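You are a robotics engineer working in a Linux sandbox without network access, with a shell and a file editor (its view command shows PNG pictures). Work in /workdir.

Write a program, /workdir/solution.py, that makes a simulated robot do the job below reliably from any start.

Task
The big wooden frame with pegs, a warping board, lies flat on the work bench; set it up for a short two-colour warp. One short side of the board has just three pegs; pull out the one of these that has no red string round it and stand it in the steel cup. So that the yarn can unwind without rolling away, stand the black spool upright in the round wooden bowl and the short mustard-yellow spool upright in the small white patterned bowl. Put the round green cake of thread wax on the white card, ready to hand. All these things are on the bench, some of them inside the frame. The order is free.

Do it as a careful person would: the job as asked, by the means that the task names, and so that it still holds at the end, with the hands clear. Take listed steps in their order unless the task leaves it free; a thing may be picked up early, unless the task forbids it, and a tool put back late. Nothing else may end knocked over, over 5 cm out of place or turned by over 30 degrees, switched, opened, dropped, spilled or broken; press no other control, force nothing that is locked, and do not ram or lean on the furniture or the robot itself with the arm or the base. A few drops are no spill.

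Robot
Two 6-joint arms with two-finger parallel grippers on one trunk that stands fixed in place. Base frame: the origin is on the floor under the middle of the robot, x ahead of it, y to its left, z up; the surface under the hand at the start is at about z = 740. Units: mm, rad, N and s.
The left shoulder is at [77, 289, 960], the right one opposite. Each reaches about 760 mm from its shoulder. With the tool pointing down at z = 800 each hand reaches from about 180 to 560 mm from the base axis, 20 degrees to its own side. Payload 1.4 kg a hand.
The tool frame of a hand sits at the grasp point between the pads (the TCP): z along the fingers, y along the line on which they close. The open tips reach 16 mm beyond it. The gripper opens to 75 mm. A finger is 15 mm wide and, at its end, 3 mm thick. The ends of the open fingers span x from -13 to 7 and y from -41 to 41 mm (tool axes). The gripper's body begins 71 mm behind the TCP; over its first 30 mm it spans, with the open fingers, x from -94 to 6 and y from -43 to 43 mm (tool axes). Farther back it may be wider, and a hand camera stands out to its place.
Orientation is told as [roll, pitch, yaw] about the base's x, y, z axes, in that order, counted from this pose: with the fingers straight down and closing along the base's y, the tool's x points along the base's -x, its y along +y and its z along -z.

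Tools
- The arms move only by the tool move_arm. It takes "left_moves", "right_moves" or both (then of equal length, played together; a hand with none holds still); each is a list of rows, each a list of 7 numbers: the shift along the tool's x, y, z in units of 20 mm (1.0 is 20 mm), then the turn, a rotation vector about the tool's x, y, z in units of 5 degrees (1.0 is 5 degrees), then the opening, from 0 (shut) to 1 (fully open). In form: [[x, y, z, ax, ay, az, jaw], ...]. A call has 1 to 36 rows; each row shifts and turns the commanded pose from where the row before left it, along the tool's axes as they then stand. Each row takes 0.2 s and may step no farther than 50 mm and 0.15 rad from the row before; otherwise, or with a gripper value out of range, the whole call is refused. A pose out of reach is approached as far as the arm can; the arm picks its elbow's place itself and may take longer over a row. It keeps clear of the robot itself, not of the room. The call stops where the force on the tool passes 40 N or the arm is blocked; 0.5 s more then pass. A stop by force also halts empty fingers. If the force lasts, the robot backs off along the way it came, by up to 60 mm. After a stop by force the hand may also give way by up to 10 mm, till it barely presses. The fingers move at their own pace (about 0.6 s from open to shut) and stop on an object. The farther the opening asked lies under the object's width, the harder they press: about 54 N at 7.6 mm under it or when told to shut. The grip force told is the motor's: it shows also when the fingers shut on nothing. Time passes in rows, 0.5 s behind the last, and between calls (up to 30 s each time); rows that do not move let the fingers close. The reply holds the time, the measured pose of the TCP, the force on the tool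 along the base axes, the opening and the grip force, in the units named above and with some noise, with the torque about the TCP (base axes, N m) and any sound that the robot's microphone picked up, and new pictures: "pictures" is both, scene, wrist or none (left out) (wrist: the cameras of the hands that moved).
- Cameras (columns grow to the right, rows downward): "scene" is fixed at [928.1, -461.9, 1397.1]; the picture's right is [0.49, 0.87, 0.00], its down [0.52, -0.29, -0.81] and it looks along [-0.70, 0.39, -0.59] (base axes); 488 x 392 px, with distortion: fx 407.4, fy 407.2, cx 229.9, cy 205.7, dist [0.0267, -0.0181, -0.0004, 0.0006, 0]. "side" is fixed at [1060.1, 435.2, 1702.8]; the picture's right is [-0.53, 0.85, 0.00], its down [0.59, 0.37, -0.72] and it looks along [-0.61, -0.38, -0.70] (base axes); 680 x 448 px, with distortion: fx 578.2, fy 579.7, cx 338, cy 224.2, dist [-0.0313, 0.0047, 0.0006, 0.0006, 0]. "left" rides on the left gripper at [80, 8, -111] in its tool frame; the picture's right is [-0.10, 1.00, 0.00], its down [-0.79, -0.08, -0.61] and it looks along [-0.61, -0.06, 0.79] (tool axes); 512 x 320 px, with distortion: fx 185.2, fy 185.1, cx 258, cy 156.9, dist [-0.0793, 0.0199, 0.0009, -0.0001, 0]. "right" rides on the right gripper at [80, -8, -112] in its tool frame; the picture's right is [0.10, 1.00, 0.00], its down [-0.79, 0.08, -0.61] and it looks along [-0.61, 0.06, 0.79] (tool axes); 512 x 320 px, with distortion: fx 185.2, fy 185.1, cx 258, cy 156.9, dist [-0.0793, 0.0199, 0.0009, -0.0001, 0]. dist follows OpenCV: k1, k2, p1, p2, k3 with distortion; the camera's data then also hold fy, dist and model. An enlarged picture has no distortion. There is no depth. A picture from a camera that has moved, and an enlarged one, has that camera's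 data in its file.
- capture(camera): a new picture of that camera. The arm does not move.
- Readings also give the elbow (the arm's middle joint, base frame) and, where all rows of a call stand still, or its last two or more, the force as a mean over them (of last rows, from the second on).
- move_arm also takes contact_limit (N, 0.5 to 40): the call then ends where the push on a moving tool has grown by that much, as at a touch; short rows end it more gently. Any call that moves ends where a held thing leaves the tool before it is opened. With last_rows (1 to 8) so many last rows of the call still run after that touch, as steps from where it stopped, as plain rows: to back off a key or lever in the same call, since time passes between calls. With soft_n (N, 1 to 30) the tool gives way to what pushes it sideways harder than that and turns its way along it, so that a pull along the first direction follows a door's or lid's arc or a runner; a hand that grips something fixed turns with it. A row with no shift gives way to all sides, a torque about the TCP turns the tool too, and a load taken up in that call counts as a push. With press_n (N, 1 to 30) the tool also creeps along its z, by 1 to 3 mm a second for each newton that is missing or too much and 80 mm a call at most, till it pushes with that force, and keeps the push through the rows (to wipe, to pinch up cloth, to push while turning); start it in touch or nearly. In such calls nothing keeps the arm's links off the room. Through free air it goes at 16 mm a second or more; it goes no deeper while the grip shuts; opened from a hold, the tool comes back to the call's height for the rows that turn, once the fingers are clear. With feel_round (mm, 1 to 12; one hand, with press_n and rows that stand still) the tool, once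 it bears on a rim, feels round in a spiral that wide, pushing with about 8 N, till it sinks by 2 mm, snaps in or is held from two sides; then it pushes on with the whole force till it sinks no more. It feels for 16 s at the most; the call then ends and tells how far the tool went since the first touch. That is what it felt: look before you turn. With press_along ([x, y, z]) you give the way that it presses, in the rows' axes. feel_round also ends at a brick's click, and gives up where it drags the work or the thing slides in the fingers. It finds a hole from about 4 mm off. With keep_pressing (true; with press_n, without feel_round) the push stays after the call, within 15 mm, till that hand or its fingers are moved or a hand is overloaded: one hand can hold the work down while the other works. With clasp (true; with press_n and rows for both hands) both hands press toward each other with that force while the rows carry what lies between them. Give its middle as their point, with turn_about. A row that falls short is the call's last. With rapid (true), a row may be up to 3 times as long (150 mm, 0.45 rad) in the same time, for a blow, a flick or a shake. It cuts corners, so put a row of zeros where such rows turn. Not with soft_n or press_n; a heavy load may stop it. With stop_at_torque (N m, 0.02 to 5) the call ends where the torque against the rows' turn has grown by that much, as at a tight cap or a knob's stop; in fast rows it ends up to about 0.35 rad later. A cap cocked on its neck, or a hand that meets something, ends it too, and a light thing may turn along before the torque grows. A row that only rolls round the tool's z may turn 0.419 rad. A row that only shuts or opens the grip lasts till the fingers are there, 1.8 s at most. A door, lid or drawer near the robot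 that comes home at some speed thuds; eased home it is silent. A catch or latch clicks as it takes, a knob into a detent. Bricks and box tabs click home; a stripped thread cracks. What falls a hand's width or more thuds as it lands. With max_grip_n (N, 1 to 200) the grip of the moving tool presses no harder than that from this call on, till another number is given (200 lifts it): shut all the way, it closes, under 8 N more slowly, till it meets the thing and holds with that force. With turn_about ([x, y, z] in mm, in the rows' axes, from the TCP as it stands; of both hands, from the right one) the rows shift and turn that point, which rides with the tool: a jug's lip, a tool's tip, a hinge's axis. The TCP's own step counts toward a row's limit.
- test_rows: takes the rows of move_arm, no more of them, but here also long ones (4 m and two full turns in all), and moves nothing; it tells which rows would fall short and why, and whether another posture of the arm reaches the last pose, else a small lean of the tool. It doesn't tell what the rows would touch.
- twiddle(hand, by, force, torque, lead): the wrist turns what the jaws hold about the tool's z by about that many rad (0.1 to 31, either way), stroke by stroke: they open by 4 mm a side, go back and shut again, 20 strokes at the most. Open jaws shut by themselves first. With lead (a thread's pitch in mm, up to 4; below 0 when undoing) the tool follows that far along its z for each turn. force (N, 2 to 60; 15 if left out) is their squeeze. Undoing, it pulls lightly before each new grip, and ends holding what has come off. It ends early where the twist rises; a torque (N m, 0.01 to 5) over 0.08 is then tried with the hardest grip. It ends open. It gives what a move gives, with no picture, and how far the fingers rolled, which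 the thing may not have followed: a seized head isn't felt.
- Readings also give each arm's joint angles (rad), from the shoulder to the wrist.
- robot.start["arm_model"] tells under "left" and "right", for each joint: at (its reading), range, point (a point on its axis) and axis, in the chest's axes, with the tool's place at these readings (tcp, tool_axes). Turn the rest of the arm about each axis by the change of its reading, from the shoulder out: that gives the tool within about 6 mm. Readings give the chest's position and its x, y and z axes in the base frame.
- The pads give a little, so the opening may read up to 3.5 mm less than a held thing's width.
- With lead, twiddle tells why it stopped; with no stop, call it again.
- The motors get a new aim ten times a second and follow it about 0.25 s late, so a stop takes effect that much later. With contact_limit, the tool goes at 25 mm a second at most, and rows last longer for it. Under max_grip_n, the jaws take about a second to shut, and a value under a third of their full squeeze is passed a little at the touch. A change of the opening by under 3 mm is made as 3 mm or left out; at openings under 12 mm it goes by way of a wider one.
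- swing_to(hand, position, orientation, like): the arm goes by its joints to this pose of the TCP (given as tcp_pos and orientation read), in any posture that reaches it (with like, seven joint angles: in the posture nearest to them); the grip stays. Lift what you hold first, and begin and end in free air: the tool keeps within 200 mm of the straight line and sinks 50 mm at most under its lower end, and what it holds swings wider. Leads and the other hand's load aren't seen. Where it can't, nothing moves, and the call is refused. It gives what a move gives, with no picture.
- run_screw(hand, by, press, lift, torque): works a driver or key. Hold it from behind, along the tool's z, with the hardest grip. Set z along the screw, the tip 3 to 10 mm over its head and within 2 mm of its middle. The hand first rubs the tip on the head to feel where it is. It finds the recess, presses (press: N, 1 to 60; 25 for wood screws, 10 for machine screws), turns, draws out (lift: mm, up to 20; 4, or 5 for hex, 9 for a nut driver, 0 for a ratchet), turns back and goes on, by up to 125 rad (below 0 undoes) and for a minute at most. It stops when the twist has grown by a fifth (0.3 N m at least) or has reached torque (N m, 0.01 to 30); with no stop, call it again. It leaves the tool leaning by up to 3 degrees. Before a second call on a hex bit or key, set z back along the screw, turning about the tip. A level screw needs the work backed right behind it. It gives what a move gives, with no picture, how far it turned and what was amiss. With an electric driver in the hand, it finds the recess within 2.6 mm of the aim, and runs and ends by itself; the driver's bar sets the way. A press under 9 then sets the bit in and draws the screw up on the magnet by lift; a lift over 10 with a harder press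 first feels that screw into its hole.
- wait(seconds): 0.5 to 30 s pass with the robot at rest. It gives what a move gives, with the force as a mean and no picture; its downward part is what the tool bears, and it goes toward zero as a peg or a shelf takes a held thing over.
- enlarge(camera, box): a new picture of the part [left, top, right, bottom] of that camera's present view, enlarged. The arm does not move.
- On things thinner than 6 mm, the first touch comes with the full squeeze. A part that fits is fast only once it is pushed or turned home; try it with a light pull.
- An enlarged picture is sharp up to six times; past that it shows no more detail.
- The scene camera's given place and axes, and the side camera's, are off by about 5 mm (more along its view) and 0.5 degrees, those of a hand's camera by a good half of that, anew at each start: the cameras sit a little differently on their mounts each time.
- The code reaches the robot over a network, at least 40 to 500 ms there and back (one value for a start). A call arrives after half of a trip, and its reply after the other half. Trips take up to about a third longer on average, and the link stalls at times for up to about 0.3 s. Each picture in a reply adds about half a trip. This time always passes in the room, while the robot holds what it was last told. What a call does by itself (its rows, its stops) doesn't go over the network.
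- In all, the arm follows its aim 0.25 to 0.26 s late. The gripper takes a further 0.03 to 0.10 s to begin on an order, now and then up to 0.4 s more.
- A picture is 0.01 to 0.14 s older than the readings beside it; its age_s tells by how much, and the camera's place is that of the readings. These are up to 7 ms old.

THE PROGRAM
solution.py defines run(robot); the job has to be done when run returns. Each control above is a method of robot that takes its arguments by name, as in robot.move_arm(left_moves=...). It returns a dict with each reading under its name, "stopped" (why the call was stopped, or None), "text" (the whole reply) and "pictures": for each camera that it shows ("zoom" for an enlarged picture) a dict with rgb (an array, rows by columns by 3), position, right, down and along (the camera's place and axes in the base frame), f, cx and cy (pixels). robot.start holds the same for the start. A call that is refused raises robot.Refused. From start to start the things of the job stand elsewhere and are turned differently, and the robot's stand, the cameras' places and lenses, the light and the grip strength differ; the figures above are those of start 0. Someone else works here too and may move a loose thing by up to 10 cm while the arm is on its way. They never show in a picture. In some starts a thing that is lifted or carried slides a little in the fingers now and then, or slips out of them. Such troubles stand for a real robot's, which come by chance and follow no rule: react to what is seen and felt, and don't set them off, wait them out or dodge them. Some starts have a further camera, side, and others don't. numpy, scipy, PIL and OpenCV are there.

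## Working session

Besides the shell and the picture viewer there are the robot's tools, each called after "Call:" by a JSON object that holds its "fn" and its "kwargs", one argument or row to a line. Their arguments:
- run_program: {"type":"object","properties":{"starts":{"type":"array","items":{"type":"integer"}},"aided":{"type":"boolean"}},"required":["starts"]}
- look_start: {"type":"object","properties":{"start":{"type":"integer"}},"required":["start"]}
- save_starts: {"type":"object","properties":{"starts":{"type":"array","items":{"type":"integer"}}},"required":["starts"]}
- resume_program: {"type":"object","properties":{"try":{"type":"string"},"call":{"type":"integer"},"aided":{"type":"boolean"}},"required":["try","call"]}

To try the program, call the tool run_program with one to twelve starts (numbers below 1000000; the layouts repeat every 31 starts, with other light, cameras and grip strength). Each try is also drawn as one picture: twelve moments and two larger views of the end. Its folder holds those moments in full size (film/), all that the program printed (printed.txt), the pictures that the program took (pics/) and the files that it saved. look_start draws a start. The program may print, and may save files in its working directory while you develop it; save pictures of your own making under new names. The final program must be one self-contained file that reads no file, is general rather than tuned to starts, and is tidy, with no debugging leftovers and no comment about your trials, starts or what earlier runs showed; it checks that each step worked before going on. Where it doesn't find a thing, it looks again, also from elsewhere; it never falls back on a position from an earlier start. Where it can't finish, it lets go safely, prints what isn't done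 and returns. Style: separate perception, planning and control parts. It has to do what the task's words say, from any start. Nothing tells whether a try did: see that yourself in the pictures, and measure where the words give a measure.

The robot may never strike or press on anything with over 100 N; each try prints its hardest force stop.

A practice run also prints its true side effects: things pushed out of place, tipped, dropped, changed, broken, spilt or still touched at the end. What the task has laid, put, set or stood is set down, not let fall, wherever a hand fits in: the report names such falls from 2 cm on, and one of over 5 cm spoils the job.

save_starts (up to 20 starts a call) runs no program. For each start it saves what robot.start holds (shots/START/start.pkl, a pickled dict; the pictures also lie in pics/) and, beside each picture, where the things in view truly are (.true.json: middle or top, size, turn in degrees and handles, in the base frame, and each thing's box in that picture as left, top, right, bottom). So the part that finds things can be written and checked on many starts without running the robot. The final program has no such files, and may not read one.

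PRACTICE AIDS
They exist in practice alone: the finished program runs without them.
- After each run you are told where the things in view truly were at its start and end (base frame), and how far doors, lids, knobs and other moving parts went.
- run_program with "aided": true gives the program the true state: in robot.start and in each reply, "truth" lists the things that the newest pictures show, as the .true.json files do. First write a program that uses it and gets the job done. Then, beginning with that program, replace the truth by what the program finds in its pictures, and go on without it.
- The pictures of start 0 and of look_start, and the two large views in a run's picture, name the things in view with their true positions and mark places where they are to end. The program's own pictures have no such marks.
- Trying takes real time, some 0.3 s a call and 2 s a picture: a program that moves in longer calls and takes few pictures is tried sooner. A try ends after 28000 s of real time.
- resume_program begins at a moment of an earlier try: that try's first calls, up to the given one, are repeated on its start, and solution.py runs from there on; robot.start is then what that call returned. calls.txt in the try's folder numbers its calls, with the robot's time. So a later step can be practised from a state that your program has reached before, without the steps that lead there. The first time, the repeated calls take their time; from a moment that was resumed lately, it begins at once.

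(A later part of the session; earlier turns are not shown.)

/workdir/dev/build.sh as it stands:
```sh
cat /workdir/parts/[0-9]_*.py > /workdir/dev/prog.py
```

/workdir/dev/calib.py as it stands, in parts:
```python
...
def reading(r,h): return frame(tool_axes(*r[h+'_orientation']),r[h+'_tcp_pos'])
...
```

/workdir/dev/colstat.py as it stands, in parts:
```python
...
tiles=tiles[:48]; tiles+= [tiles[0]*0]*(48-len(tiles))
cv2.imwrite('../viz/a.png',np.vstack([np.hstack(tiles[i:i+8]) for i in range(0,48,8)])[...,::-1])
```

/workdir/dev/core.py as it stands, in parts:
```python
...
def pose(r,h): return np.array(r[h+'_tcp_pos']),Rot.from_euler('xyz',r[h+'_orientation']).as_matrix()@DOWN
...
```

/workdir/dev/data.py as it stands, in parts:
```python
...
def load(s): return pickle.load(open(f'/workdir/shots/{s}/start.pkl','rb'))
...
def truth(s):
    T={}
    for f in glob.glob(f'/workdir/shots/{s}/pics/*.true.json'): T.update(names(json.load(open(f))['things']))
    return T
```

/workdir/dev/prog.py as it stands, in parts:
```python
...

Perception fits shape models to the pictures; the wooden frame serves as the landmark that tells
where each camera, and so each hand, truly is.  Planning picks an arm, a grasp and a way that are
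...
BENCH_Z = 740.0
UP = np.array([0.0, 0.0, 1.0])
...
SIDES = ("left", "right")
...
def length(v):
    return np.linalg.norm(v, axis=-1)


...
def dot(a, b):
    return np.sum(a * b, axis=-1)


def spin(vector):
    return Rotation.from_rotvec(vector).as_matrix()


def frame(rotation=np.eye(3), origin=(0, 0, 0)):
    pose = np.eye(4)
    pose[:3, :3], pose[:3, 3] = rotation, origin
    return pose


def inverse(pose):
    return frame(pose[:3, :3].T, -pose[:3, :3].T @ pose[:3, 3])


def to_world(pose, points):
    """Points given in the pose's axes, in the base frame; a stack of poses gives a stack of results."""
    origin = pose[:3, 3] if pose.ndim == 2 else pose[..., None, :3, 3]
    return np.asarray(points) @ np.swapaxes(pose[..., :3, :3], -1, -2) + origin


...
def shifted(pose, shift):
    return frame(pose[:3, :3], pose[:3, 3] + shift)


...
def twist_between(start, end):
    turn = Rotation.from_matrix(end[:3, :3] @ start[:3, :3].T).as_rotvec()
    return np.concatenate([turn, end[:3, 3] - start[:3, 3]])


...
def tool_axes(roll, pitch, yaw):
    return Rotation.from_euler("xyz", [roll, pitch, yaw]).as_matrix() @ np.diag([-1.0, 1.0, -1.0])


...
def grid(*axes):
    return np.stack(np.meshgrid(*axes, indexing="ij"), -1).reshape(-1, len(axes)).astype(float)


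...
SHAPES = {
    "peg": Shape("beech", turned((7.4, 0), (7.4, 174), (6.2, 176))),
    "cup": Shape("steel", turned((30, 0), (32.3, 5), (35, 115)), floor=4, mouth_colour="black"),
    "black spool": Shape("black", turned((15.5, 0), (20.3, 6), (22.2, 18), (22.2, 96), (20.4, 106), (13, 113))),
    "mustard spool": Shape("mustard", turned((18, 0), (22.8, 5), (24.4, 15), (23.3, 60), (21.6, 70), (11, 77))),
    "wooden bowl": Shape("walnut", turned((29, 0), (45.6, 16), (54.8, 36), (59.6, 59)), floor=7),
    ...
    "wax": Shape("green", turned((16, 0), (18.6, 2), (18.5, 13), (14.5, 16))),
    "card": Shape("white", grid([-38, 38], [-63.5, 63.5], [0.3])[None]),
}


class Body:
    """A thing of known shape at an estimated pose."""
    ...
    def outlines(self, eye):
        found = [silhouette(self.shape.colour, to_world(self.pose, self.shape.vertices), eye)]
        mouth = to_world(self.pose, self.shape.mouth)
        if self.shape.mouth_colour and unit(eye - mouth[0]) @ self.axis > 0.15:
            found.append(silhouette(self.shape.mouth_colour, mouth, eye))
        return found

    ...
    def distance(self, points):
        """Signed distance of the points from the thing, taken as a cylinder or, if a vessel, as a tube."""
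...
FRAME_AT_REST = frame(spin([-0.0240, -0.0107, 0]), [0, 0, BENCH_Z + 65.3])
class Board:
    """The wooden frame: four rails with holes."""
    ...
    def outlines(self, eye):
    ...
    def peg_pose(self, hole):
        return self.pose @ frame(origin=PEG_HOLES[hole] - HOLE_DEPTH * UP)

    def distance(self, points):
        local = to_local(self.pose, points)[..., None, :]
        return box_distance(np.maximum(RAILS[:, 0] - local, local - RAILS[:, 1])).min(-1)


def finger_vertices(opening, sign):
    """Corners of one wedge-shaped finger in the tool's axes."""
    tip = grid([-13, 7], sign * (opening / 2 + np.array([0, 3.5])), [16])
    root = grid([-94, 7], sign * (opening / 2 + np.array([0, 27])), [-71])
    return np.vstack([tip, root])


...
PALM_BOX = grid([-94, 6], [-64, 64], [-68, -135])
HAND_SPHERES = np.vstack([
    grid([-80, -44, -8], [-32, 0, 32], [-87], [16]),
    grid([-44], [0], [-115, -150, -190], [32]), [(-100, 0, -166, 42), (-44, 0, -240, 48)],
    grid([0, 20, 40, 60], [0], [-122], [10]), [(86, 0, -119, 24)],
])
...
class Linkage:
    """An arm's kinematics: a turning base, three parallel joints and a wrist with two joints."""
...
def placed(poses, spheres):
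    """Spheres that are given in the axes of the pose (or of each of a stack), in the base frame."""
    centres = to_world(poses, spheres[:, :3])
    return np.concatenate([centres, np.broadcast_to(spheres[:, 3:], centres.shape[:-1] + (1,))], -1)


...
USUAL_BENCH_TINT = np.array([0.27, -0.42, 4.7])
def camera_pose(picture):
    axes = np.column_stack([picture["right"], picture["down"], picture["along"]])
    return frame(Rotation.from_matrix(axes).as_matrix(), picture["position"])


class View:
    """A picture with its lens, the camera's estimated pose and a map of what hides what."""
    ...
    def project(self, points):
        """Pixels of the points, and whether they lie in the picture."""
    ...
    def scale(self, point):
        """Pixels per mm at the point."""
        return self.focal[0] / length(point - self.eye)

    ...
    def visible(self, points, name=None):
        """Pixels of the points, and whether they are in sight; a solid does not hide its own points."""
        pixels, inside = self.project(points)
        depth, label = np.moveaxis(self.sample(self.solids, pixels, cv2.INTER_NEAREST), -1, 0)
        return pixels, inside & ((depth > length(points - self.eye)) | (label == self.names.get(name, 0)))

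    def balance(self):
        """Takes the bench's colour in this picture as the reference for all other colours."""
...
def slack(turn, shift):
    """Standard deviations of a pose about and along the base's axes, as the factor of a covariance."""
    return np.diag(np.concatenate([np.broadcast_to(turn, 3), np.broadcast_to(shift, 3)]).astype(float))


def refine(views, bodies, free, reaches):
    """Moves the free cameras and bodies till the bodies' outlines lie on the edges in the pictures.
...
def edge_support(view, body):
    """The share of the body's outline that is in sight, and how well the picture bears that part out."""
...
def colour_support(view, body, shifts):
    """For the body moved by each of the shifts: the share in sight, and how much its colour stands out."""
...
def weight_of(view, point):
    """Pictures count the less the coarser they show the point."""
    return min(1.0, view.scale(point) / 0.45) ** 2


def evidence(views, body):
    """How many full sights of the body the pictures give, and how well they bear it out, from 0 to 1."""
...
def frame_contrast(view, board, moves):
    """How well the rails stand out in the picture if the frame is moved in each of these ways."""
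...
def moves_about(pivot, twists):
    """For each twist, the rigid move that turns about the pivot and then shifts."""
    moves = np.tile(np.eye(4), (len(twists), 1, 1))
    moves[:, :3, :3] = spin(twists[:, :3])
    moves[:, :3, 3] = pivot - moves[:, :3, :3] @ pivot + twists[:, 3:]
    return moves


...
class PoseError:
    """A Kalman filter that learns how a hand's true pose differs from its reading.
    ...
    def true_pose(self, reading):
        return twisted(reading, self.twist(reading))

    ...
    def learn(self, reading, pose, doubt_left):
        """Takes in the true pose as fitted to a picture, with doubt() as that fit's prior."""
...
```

```bash
cd /workdir/parts; sed -i 's/^    "card": Shape("white", grid(\[-38, 38\], \[-63.5, 63.5\], \[0.3\])\[None\]),/&/' 1_models.py
python - <<'E'
p='1_models.py'; s=open(p).read()
s=s.replace('''[0.3])[None]),
}
''','''[0.3])[None]),
}
SHAPES["stringed peg"] = SHAPES["peg"]
''')
open(p,'w').write(s)
E
cat >> 3_world.py <<'E'


class Hand:
    """What is known of a hand: its readings, its true pose and what it holds."""

    def __init__(self, start, side):
        self.side = side
        self.linkage = Linkage(start, side)
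        self.error = PoseError(self.linkage)
        self.load = self.hold = None
        self.read(start)
        self.mount = inverse(self.reading) @ camera_pose(start["pictures"][side])

    def read(self, reply):
        self.reading = frame(tool_axes(*reply[self.side + "_orientation"]), reply[self.side + "_tcp_pos"])
        self.opening = reply[self.side + "_width"]
        self.place()

    def place(self):
        """Works out the true pose of the hand, and of its load, from the reading."""
        self.pose = self.error.true_pose(self.reading)
        if self.load:
            self.load.pose = self.pose @ self.hold

    def pieces(self):
        fingers = [finger_vertices(self.opening, sign) for sign in (-1, 1)]
        return [to_world(self.pose, piece) for piece in fingers + [PALM_BOX]]

    def spheres(self):
        return np.vstack([placed(self.pose, HAND_SPHERES), self.linkage.spheres(self.reading)])


LOOSE_THINGS = ("white bowl", "cup", "black spool", "mustard spool", "wax", "wooden bowl", "card")
BENCH_PLACES = grid(np.arange(170, 740, 8), np.arange(-560, 620, 8), [BENCH_Z])
SURE_SUPPORT, DOUBTFUL_SUPPORT, FAIR_SIGHT = 0.55, 0.4, 0.3


class World:
    """The frame, the things and the hands, kept up to date from pictures."""

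    def __init__(self, start):
        self.hands = {side: Hand(start, side) for side in SIDES}
        self.cameras = {name: camera_pose(picture) for name, picture in start["pictures"].items()
                        if name not in SIDES}
        self.tints = {}
        self.board = None
        self.stringed_pegs = []
        self.things = {}

    def landmarks(self):
        return [self.board] + self.stringed_pegs if self.board else []

    def solids(self):
        return self.landmarks() + list(self.things.values())

    def view(self, camera, picture, enlarged=False):
        hand = self.hands.get(camera)
        view = View(picture, hand.pose @ hand.mount if hand else self.cameras[camera],
                    self.tints.get(camera, USUAL_BENCH_TINT))
        view.hand = hand
        self.map_solids([view])
        if not enlarged:
            view.balance()
            self.tints.setdefault(camera, view.bench_tint)
        return view

    def map_solids(self, views):
        pieces = [(solid.name, piece) for solid in self.solids() for piece in solid.pieces()]
        pieces += [("hand", piece) for hand in self.hands.values() for piece in hand.pieces()]
        for view in views:
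            view.map_solids(pieces, np.vstack([h.spheres() for h in self.hands.values() if h is not view.hand]))

    def find_frame(self, pictures):
        """Finds the frame in the fixed cameras' pictures and corrects these cameras' poses by it."""
        views = {name: self.view(name, pictures[name]) for name in self.cameras}
        board = Board(shifted(FRAME_AT_REST, [360, -150, 0]))
        for turns, xs, ys in ((np.arange(-0.28, 0.29, 0.035), np.arange(-156, 157, 12), np.arange(-204, 205, 12)),
                              (np.arange(-0.04, 0.05, 0.01), np.arange(-15, 16, 5), np.arange(-15, 16, 5))):
            moves = moves_about(board.pivot, grid([0], [0], turns, xs, ys, [0]))
            scores = sum(frame_contrast(view, board, moves) for view in views.values())
            board.pose = moves[np.argmax(scores)] @ board.pose
        free = {board: slack([0, 0, 0.02], [8, 8, 0]), **{view: slack(0.007, 4) for view in views.values()}}
        refine(views.values(), [board], free, (6, 4, 3, 2, 2))
        if max(edge_support(view, board)[1] for view in views.values()) > DOUBTFUL_SUPPORT:
            self.board = board
            self.cameras = {name: view.pose for name, view in views.items()}

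    def update(self, views):
        """Takes in pictures of one moment: places the hands by the frame, then follows or finds the things."""
        wrist_views = [view for view in views if view.hand]
        for view in wrist_views:
            self._register(view)
        self.map_solids(wrist_views)
        for name in LOOSE_THINGS:
            self._follow(name, views)
        self._fit_together(views)
        for hand in self.hands.values():
            if hand.load:
                self._fit_load(hand, views)

    def _register(self, view):
        """Fits a hand camera's pose to the frame."""
        hand = view.hand
        doubt = hand.error.doubt(hand.reading)
        view.pivot = hand.pose[:3, 3]
        if np.trace(doubt[:3, :3]) > 0.04 ** 2:
            turns = np.radians(np.arange(-9, 9.1, 1.5))
            moves = moves_about(view.pivot, grid(turns, turns, turns, [0], [0], [0]))
            view.pose = inverse(moves[np.argmax(frame_contrast(view, self.board, moves))]) @ view.pose
            refine([view], [self.board], {view: slack(0.03, 6)}, (8, 6, 4))
        refine([view], self.landmarks(), {view: np.linalg.cholesky(doubt)}, (7, 5, 3))
        view.pivot = (view.pose @ inverse(hand.mount))[:3, 3]

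    def _follow(self, name, views):
        """Keeps a thing where it was unless the pictures speak against that; else searches for it."""
        known = self.things.get(name)
        if known:
            if any(hand.load is known for hand in self.hands.values()):
                return
            settled = Body(name, known.pose)
            refine(views, [settled], {settled: self._resting_slack(settled, 5)}, (6, 4))
            sights, support = evidence(views, settled)
            if support > SURE_SUPPORT and sights > FAIR_SIGHT:
                known.pose = settled.pose
            if support > SURE_SUPPORT or sights < FAIR_SIGHT:
                return
        found, best = self._search(name, views)
        if found and (not known or best > support + 0.15):
            self.things[name] = found
        elif known and support < DOUBTFUL_SUPPORT / 2 and sights > 2 * FAIR_SIGHT:
            del self.things[name]
        else:
            return
        self.map_solids(views)

    def _search(self, name, views):
        """The place on the bench where the pictures bear the thing out best, and how well they do."""
        shape = SHAPES[name]
        places = BENCH_PLACES[self.board.distance(BENCH_PLACES + 40 * UP) > 0.5 * shape.radius]
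        turns = [0.0]
        if name == "card":
            places, turns = places[(places[:, :2] % 16 < 8).all(1)], np.arange(0, np.pi, np.pi / 6)
        trials = []
        for turn in turns:
            model = Body(name, frame(spin(turn * UP)))
            shares, contrasts = np.array([colour_support(view, model, places) for view in views]).swapaxes(0, 1)
            weights = shares ** 2 * [weight_of(view, places) for view in views]
            scores = dot(weights.T, contrasts.T) / (weights.sum(0) + FAIR_SIGHT)
            for _ in range(3):
                best = np.argmax(scores)
                trials.append((scores[best], Body(name, shifted(model.pose, places[best]))))
                scores[length(places - places[best]) < 40] = -1
        found, best = None, SURE_SUPPORT
        for _, body in sorted(trials, key=lambda trial: -trial[0])[:4]:
            for reaches in ((8, 6, 4), (4, 3)):
                refine(views, [body], {body: self._resting_slack(body, 8)}, reaches)
            sights, support = evidence(views, body)
            if sights > FAIR_SIGHT and support > best:
                found, best = body, support
        return found, best

    @staticmethod
    def _resting_slack(body, shift):
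        return slack([0, 0, 0.02 * shift * (body.name == "card")], [shift, shift, 0])

    def _fit_together(self, views):
        """Fits the hand cameras and the things jointly, and learns the hands' errors from that."""
        loads = [hand.load for hand in self.hands.values()]
        things = [thing for name, thing in self.things.items() if name in LOOSE_THINGS and thing not in loads
                  and evidence(views, thing)[1] > DOUBTFUL_SUPPORT]
        free = {thing: self._resting_slack(thing, 1.5) for thing in things}
        free.update({view: np.linalg.cholesky(view.hand.error.doubt(view.hand.reading))
                     for view in views if view.hand})
        if free:
            left = refine(views, self.landmarks() + things, free, (4, 3, 2))
        for view in views:
            if view.hand and edge_support(view, self.board)[1] > DOUBTFUL_SUPPORT:
                view.hand.error.learn(view.hand.reading, view.pose @ inverse(view.hand.mount), left[view])
                view.hand.place()
E
python - <<'E'
p='2_view.py'; s=open(p).read()
s=s.replace("return min(1.0, view.scale(point) / 0.45) ** 2","return np.minimum(1.0, view.scale(point) / 0.45) ** 2")
open(p,'w').write(s)
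E
cd ../dev; sh build.sh; cat > tools.py <<'E'
import prog as P, numpy as np, cv2
from prog import *; from data import load,truth,names
np.set_printoptions(precision=2,suppress=True,linewidth=220)
NM={'cup':'cup','black spool':'black','mustard spool':'mustard','wooden bowl':'wood','white bowl':'white','wax':'wax','card':'card','peg':'peg'}
def show(v,bs,s=2,mask=False):
    im=cv2.resize(np.clip(v.rgb,0,255).astype(np.uint8),None,fx=s,fy=s,interpolation=cv2.INTER_CUBIC)
    for b in bs:
        for o in b.outlines(v.eye):
            u,ok=v.visible(o.points,b.name); ins=v.project(o.points)[1]
            for a,k in zip(u[ins],ok[ins]):
                if k or mask: cv2.circle(im,tuple(((a+.5)*s*4).astype(int)),3,(0,255,255) if k else (255,0,255),-1,cv2.LINE_AA,2)
    return im
def sheet(ims,path,cols=2,size=(640,420)):
    ims=[cv2.resize(i,size,interpolation=cv2.INTER_AREA) for i in ims]; ims+=[ims[0]*0]*(-len(ims)%cols)
    cv2.imwrite(path,np.vstack([np.hstack(ims[i:i+cols]) for i in range(0,len(ims),cols)])[...,::-1])
E
cat > t_survey.py <<'E'
from tools import *; import sys,time
noside=len(sys.argv)>2
for s in eval(sys.argv[1]):
    d=load(s); T=truth(s); t0=time.time()
    if noside: del d['pictures']['side']
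    W=World(d); W.find_frame(d['pictures']); t1=time.time()
    if not W.board: print(s,'NO FRAME'); continue
    V=[W.view(c,p) for c,p in d['pictures'].items()]; W.update(V); t2=time.time()
    off=Body('peg',W.board.peg_pose(1)).middle-T['peg']['centre']
    print(s,'t %.1f %.1f'%(t1-t0,t2-t1),'off',off.round(1),'yaw %.2f'%np.degrees(np.arctan2(W.board.pose[1,0],W.board.pose[0,0])),'frame',np.array([edge_support(v,W.board)[1] for v in V]),'pegs',np.array([evidence(V,Body('stringed peg',W.board.peg_pose(h)))[1] for h in range(7)]))
    o=''
    for n in LOOSE_THINGS:
        b=W.things.get(n); t=T.get(NM[n])
        if not b: o+=f' | {n} MISSING'; continue
        e=length((b.foot-off-t['centre'])[:2]) if t else -1
        o+=' | %s %.1f%s (%.1f %.2f)'%(n[:5],e,' BAD' if e>5 else '',*evidence(V,b))
    print('   ',o)
sheet([show(v,W.solids(),2,True) for v in V],'../viz/a.png')
E
(python t_survey.py "range(0,16)" > /tmp/a.txt 2>&1 &) ; OMP_NUM_THREADS=1 python t_survey.py "range(16,31)" > /tmp/b.txt 2>&1; sleep 15; cat /tmp/a.txt /tmp/b.txt
```

```text
0 t 1.6 3.3 off [ 3.  -1.9 -0.5] yaw -0.13 frame [0.82 0.7  0.93 0.87] pegs [0.12 0.91 0.09 0.07 0.94 0.96 0.05]
     | white 0.6 (2.8 0.94) | cup 0.9 (2.9 0.84) | black 0.2 (2.7 0.98) | musta 0.5 (2.8 0.98) | wax 0.2 (2.5 0.85) | woode 0.5 (2.3 0.81) | card 0.7 (2.5 0.97)
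1 t 1.6 3.4 off [-3.  -4.  -0.5] yaw -0.23 frame [0.84 0.65 0.79 0.8 ] pegs [0.13 0.88 0.11 0.03 0.96 0.85 0.25]
     | white 2.5 (2.2 0.86) | cup 2.1 (2.4 0.79) | black 1.7 (1.7 1.00) | musta 2.2 (1.8 0.89) | wax 1.4 (2.0 0.95) | woode 2.1 (1.6 0.87) | card 1.5 (1.9 0.99)
2 t 1.5 3.4 off [-3.5  2.6 -0.5] yaw -0.27 frame [0.69 0.67 0.76 0.87] pegs [0.09 0.93 0.18 0.06 0.97 0.97 0.07]
     | white 1.2 (2.5 0.90) | cup 0.9 (3.0 0.85) | black 2.0 (2.0 0.96) | musta 2.0 (3.0 0.95) | wax 0.5 (2.3 0.97) | woode 1.5 (2.5 0.80) | card 0.7 (2.1 0.99)
3 t 1.5 4.0 off [-1.9 -3.7 -0.5] yaw -0.22 frame [0.83 0.76 0.79 0.91] pegs [0.09 0.83 0.1  0.03 0.94 0.91 0.06]
     | white 1.8 (2.4 0.95) | cup 0.4 (3.1 0.82) | black 1.2 (2.6 0.96) | musta 1.0 (3.6 0.97) | wax 0.2 (2.5 0.98) | woode 1.1 (2.6 0.74) | card 0.6 (2.2 0.99)
4 t 1.5 3.2 off [ 5.7 -9.2 -0.5] yaw -0.20 frame [0.86 0.71 0.82 0.81] pegs [0.09 0.77 0.06 0.06 0.93 0.89 0.06]
     | white 1.3 (2.6 0.95) | cup 1.6 (3.0 0.81) | black 0.2 (2.0 0.96) | musta 0.8 (3.6 0.94) | wax 0.6 (2.5 0.98) | woode 0.1 (2.6 0.76) | card 1.1 (2.3 0.99)
5 t 1.5 3.1 off [ 1.5  2.2 -0.5] yaw -0.21 frame [0.79 0.71 0.75 0.85] pegs [0.1  0.87 0.1  0.06 0.94 0.95 0.07]
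     | white 1.9 (2.5 0.96) | cup 0.9 (3.0 0.78) | black 0.8 (2.9 0.98) | musta 1.1 (3.0 0.97) | wax 0.1 (3.1 0.98) | woode 0.6 (2.4 0.87) | card 0.3 (2.2 0.98)
6 t 1.6 3.5 off [ 0.1 -1.7 -0.5] yaw -0.36 frame [0.75 0.61 0.65 0.76] pegs [0.07 0.8  0.11 0.09 0.96 0.86 0.15]
     | white 1.2 (2.4 0.89) | cup 0.8 (3.0 0.81) | black 2.2 (1.8 0.96) | musta 0.6 (3.2 0.94) | wax 0.9 (2.3 0.95) | woode 2.0 (2.1 0.82) | card 1.3 (1.9 0.99)
7 t 1.6 3.6 off [-2.9 -3.4 -0.5] yaw -0.24 frame [0.72 0.21 0.74 0.86] pegs [0.06 0.68 0.03 0.03 0.97 0.95 0.08]
     | white 1.1 (2.8 0.73) | cup 0.2 (3.0 0.84) | black 1.4 (2.2 0.97) | musta 1.3 (3.0 0.64) | wax 0.2 (3.1 0.87) | woode 1.3 (2.2 0.80) | card 0.4 (2.1 0.86)
8 t 1.6 3.4 off [-2.2 -0.2 -0.5] yaw -0.33 frame [0.79 0.63 0.74 0.85] pegs [0.1  0.66 0.08 0.1  0.85 0.86 0.04]
     | white 1.4 (3.2 0.92) | cup 1.5 (3.6 0.83) | black 2.1 (3.2 0.97) | musta 1.7 (3.4 0.97) | wax 0.6 (3.6 0.97) | woode 1.5 (2.3 0.77) | card 0.8 (2.3 1.00)
9 t 1.7 4.2 off [ 3.3  4.3 -0.5] yaw 0.11 frame [0.79 0.7  0.65 0.81] pegs [0.07 0.85 0.04 0.02 0.95 0.88 0.07]
     | white 1.4 (1.9 0.96) | cup 0.4 (2.7 0.81) | black 1.1 (2.1 0.99) | musta 2.5 (2.2 0.95) | wax 0.1 (2.8 0.95) | woode 0.3 (2.0 0.86) | card 0.3 (1.4 0.95)
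10 t 1.8 3.6 off [ 0.9 -2.3 -0.5] yaw 0.20 frame [0.82 0.72 0.87 0.73] pegs [0.13 0.73 0.13 0.12 0.69 0.6  0.37]
     | white 2.5 (2.7 0.95) | cup 3.3 (3.0 0.80) | black 2.9 (2.7 0.99) | musta 2.0 (3.3 0.98) | wax 2.4 (3.0 0.96) | woode 3.1 (2.4 0.76) | card 3.5 (2.7 0.98)
11 t 1.6 4.3 off [-4.1  0.5 -0.5] yaw -0.30 frame [0.84 0.71 0.8  0.86] pegs [0.12 0.82 0.13 0.06 0.93 0.83 0.16]
     | white 2.0 (3.3 0.93) | cup 1.4 (3.1 0.82) | black 2.1 (2.7 0.94) | musta 1.7 (2.9 0.98) | wax 0.4 (3.2 1.00) | woode 1.7 (2.1 0.82) | card 0.3 (2.5 0.99)
12 t 1.6 3.9 off [ 0.8 -1.3 -0.5] yaw -0.44 frame [0.72 0.66 0.84 0.9 ] pegs [0.1  0.84 0.17 0.03 0.95 0.91 0.03]
     | white 2.9 (2.3 0.95) | cup 0.3 (2.8 0.73) | black 2.1 (2.4 0.96) | musta 2.1 (2.8 0.90) | wax 0.4 (2.9 0.91) | woode 2.2 (2.1 0.83) | card 0.9 (1.9 0.97)
13 t 1.6 3.9 off [ 0.  -3.5 -0.5] yaw -0.04 frame [0.87 0.66 0.67 0.79] pegs [0.09 0.93 0.08 0.03 0.97 0.88 0.15]
     | white 1.2 (2.5 0.86) | cup 0.8 (3.2 0.79) | black 0.7 (1.5 0.99) | musta 0.8 (2.2 0.92) | wax 0.6 (2.4 0.99) | woode 0.3 (2.6 0.82) | card 1.0 (1.9 1.00)
14 t 1.7 3.6 off [ 0.6  3.  -0.5] yaw -0.10 frame [0.84 0.77 0.91 0.81] pegs [0.07 0.85 0.05 0.08 0.94 0.91 0.02]
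     | white 1.6 (3.2 0.95) | cup 0.5 (3.9 0.83) | black 0.7 (2.6 0.96) | musta 0.9 (2.8 0.94) | wax 0.5 (3.5 0.98) | woode -1.0 (2.6 0.75) | card 0.9 (2.0 1.00)
15 t 1.8 3.4 off [ 0.2  0.1 -0.5] yaw -0.05 frame [0.68 0.76 0.91 0.87] pegs [0.26 0.72 0.14 0.17 0.64 0.83 0.1 ]
     | white 2.5 (2.4 0.96) | cup 0.5 (3.6 0.86) | black 0.3 (2.5 0.99) | musta 3.1 (3.0 0.95) | wax 0.7 (2.8 1.00) | woode 0.6 (2.2 0.85) | card 1.8 (1.6 0.99)
16 t 1.6 3.5 off [ 2.3 -5.9 -0.5] yaw -0.26 frame [0.78 0.62 0.66 0.78] pegs [0.1  0.7  0.05 0.09 0.97 0.96 0.05]
     | white 1.0 (3.2 0.87) | cup 0.9 (3.7 0.85) | black 0.9 (2.6 0.96) | musta 0.8 (2.7 0.92) | wax 0.3 (3.5 0.94) | woode 0.5 (2.4 0.89) | card 0.2 (1.8 1.00)
17 t 1.5 3.2 off [-2.6 -2.1 -0.5] yaw -0.16 frame [0.89 0.77 0.87 0.84] pegs [0.08 0.73 0.02 0.07 0.94 0.96 0.04]
     | white 1.5 (2.4 0.95) | cup 0.4 (2.7 0.85) | black 0.2 (2.2 0.99) | musta 1.0 (3.0 0.90) | wax 0.4 (2.4 0.98) | woode 0.7 (2.8 0.86) | card 0.7 (2.0 0.99)
18 t 1.6 3.2 off [ 0.9 -0.1 -0.5] yaw -0.20 frame [0.87 0.71 0.93 0.85] pegs [0.17 0.79 0.11 0.02 0.96 0.94 0.03]
     | white 1.6 (2.5 0.94) | cup 0.5 (2.9 0.80) | black 1.1 (2.2 0.99) | musta 1.0 (3.3 0.97) | wax 0.4 (2.3 0.96) | woode 1.2 (2.2 0.87) | card 0.2 (1.9 0.99)
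19 t 1.6 3.2 off [ 2.6 -4.7 -0.5] yaw -0.32 frame [0.87 0.7  0.78 0.81] pegs [0.11 0.79 0.09 0.12 0.94 0.91 0.01]
     | white 1.5 (2.5 0.91) | cup 0.9 (2.9 0.84) | black 0.7 (2.5 0.99) | musta 1.3 (3.2 0.98) | wax 0.2 (2.3 0.97) | woode 1.4 (2.4 0.81) | card 0.2 (2.5 0.99)
20 t 1.6 3.1 off [-2.9 -4.8 -0.5] yaw -0.52 frame [0.78 0.73 0.86 0.88] pegs [0.11 0.76 0.02 0.05 0.94 0.91 0.04]
     | white 4.3 (2.3 0.90) | cup 1.2 (2.2 0.82) | black 2.7 (1.6 0.99) | musta 2.6 (2.6 0.97) | wax 0.3 (2.0 0.99) | woode 2.5 (2.4 0.77) | card 0.6 (1.9 0.99)
21 t 1.5 3.1 off [ 2.4  2.6 -0.5] yaw -0.06 frame [0.81 0.74 0.84 0.84] pegs [0.11 0.91 0.11 0.06 0.93 0.89 0.07]
     | white 1.8 (2.2 0.97) | cup 0.5 (2.8 0.84) | black 1.1 (2.4 1.00) | musta 1.5 (2.9 0.94) | wax 0.3 (2.0 0.98) | woode 0.3 (2.2 0.86) | card 1.1 (1.9 0.99)
22 t 1.7 3.3 off [ 0.4 -4.8 -0.5] yaw -0.12 frame [0.81 0.69 0.83 0.7 ] pegs [0.15 0.87 0.09 0.13 0.79 0.73 0.06]
     | white 2.5 (2.5 0.92) | cup 2.1 (3.1 0.78) | black 0.6 (1.7 0.96) | musta 1.8 (3.0 0.97) | wax 1.5 (3.1 0.97) | woode 1.3 (2.2 0.79) | card 1.8 (2.4 0.99)
23 t 1.5 3.2 off [ 5.9 -6.3 -0.5] yaw -0.21 frame [0.66 0.75 0.87 0.68] pegs [0.24 0.83 0.13 0.16 0.74 0.64 0.35]
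     | white 1.4 (3.1 0.98) | cup 1.6 (3.6 0.81) | black 1.7 (2.5 0.96) | musta 1.6 (3.3 0.98) | wax 1.9 (1.9 0.94) | woode 1.3 (2.2 0.75) | card 1.5 (2.0 0.99)
24 t 1.7 3.1 off [-2.7  0.9 -0.5] yaw -0.16 frame [0.71 0.74 0.9  0.84] pegs [0.12 0.86 0.07 0.13 0.8  0.81 0.4 ]
     | white 2.1 (2.5 0.94) | cup 1.7 (3.3 0.85) | black 1.2 (1.5 0.97) | musta 2.7 (3.2 0.96) | wax 1.2 (2.3 0.98) | woode 1.0 (2.6 0.85) | card 1.3 (2.3 0.99)
25 t 1.7 3.5 off [-0.6 -2.5 -0.5] yaw 0.05 frame [0.83 0.79 0.86 0.89] pegs [0.06 0.73 0.03 0.01 0.73 0.53 0.13]
     | white 2.5 (2.5 0.90) | cup 0.9 (3.4 0.80) | black 2.4 (2.4 0.97) | musta 1.8 (3.2 0.90) | wax 1.2 (2.4 0.95) | woode 0.8 (2.1 0.81) | card 2.0 (1.6 0.96)
26 t 1.7 4.0 off [-0.5  0.1 -0.5] yaw -0.24 frame [0.68 0.5  0.78 0.8 ] pegs [0.16 0.95 0.19 0.06 0.96 0.92 0.07]
     | white 1.6 (2.0 0.86) | cup 0.9 (3.1 0.87) | black 1.2 (2.4 0.93) | musta 1.9 (2.5 0.94) | wax 0.2 (2.5 0.99) | woode 0.6 (2.5 0.77) | card 0.2 (2.1 0.98)
27 t 1.6 3.6 off [ 0.3  2.4 -0.5] yaw -0.27 frame [0.79 0.76 0.68 0.84] pegs [0.08 0.8  0.03 0.06 0.98 0.95 0.03]
     | white 1.8 (2.8 0.91) | cup 1.4 (2.9 0.80) | black 1.1 (2.2 0.95) | musta 1.8 (3.4 0.96) | wax 1.0 (3.0 0.99) | woode 2.0 (2.0 0.85) | card 0.7 (1.8 0.95)
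28 t 1.5 3.3 off [ 4.2 -2.2 -0.5] yaw 0.02 frame [0.6  0.69 0.85 0.83] pegs [0.15 0.95 0.19 0.03 0.96 0.87 0.18]
     | white 2.1 (2.8 0.91) | cup 1.1 (3.0 0.83) | black 0.1 (1.7 0.93) | musta 1.7 (2.7 0.95) | wax 0.8 (2.4 0.94) | woode 0.6 (2.5 0.74) | card 1.8 (2.5 0.98)
29 t 1.7 3.7 off [ 1.2 -4.5 -0.5] yaw 0.27 frame [0.8  0.76 0.86 0.84] pegs [0.12 0.83 0.04 0.03 0.77 0.71 0.1 ]
     | white 2.2 (2.5 0.94) | cup 2.3 (3.0 0.81) | black 4.0 (2.1 0.98) | musta 1.4 (3.2 0.89) | wax 2.4 (2.4 0.98) | woode 2.2 (2.6 0.79) | card 3.1 (2.1 0.98)
30 t 1.6 3.8 off [ 6.1 -3.6 -0.5] yaw -0.19 frame [0.79 0.59 0.85 0.79] pegs [0.17 0.88 0.11 0.05 0.95 0.96 0.09]
     | white 1.4 (2.4 0.96) | cup 1.2 (3.1 0.84) | black 1.1 (2.7 0.96) | musta 1.0 (3.4 0.93) | wax 0.5 (3.1 0.99) | woode 0.7 (2.4 0.79) | card 0.9 (2.2 0.99)
```

```bash
cd /workdir/dev; cat > t_one.py <<'E'
from tools import *; import sys
ims=[]
for s,cams in eval(sys.argv[1]):
    d=load(s); W=World(d); W.find_frame(d['pictures'])
    V={c:W.view(c,p) for c,p in d['pictures'].items()}; W.update(list(V.values()))
    ims+=[show(V[c],W.solids()+[Body('stringed peg',W.board.peg_pose(h)) for h in(1,4,5)],2,True) for c in cams]
    print(s,[(c,V[c].bench_tint,twist_between(camera_pose(d['pictures'][c]),V[c].pose)*[57,57,57,1,1,1]) for c in cams])
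sheet(ims,'../viz/a.png',2,(800,560))
E
python t_one.py "[(7,['side','scene']),(10,['side','scene']),(24,['side','scene'])]"
```

```text
7 [('side', array([ 0.3 , -0.46,  4.41]), array([-0.15,  0.16, -0.06, -1.55, -1.53,  2.65])), ('scene', array([ 0.22, -0.4 ,  4.76]), array([-0.13,  0.05, -0.17,  1.87,  1.25,  4.28]))]
10 [('side', array([ 0.29, -0.48,  4.63]), array([ 0.17,  0.22,  0.13, -0.6 ,  0.83,  0.1 ])), ('scene', array([ 0.27, -0.47,  4.6 ]), array([-0.22,  0.13, -0.17,  0.48, -1.26, -2.83]))]
24 [('side', array([ 0.25, -0.4 ,  4.74]), array([ 0.23,  0.13, -0.29, -0.92, -1.08,  5.09])), ('scene', array([ 0.25, -0.39,  4.99]), array([ 0.03, -0.15,  0.26, -0.55,  0.99, -0.91]))]
```

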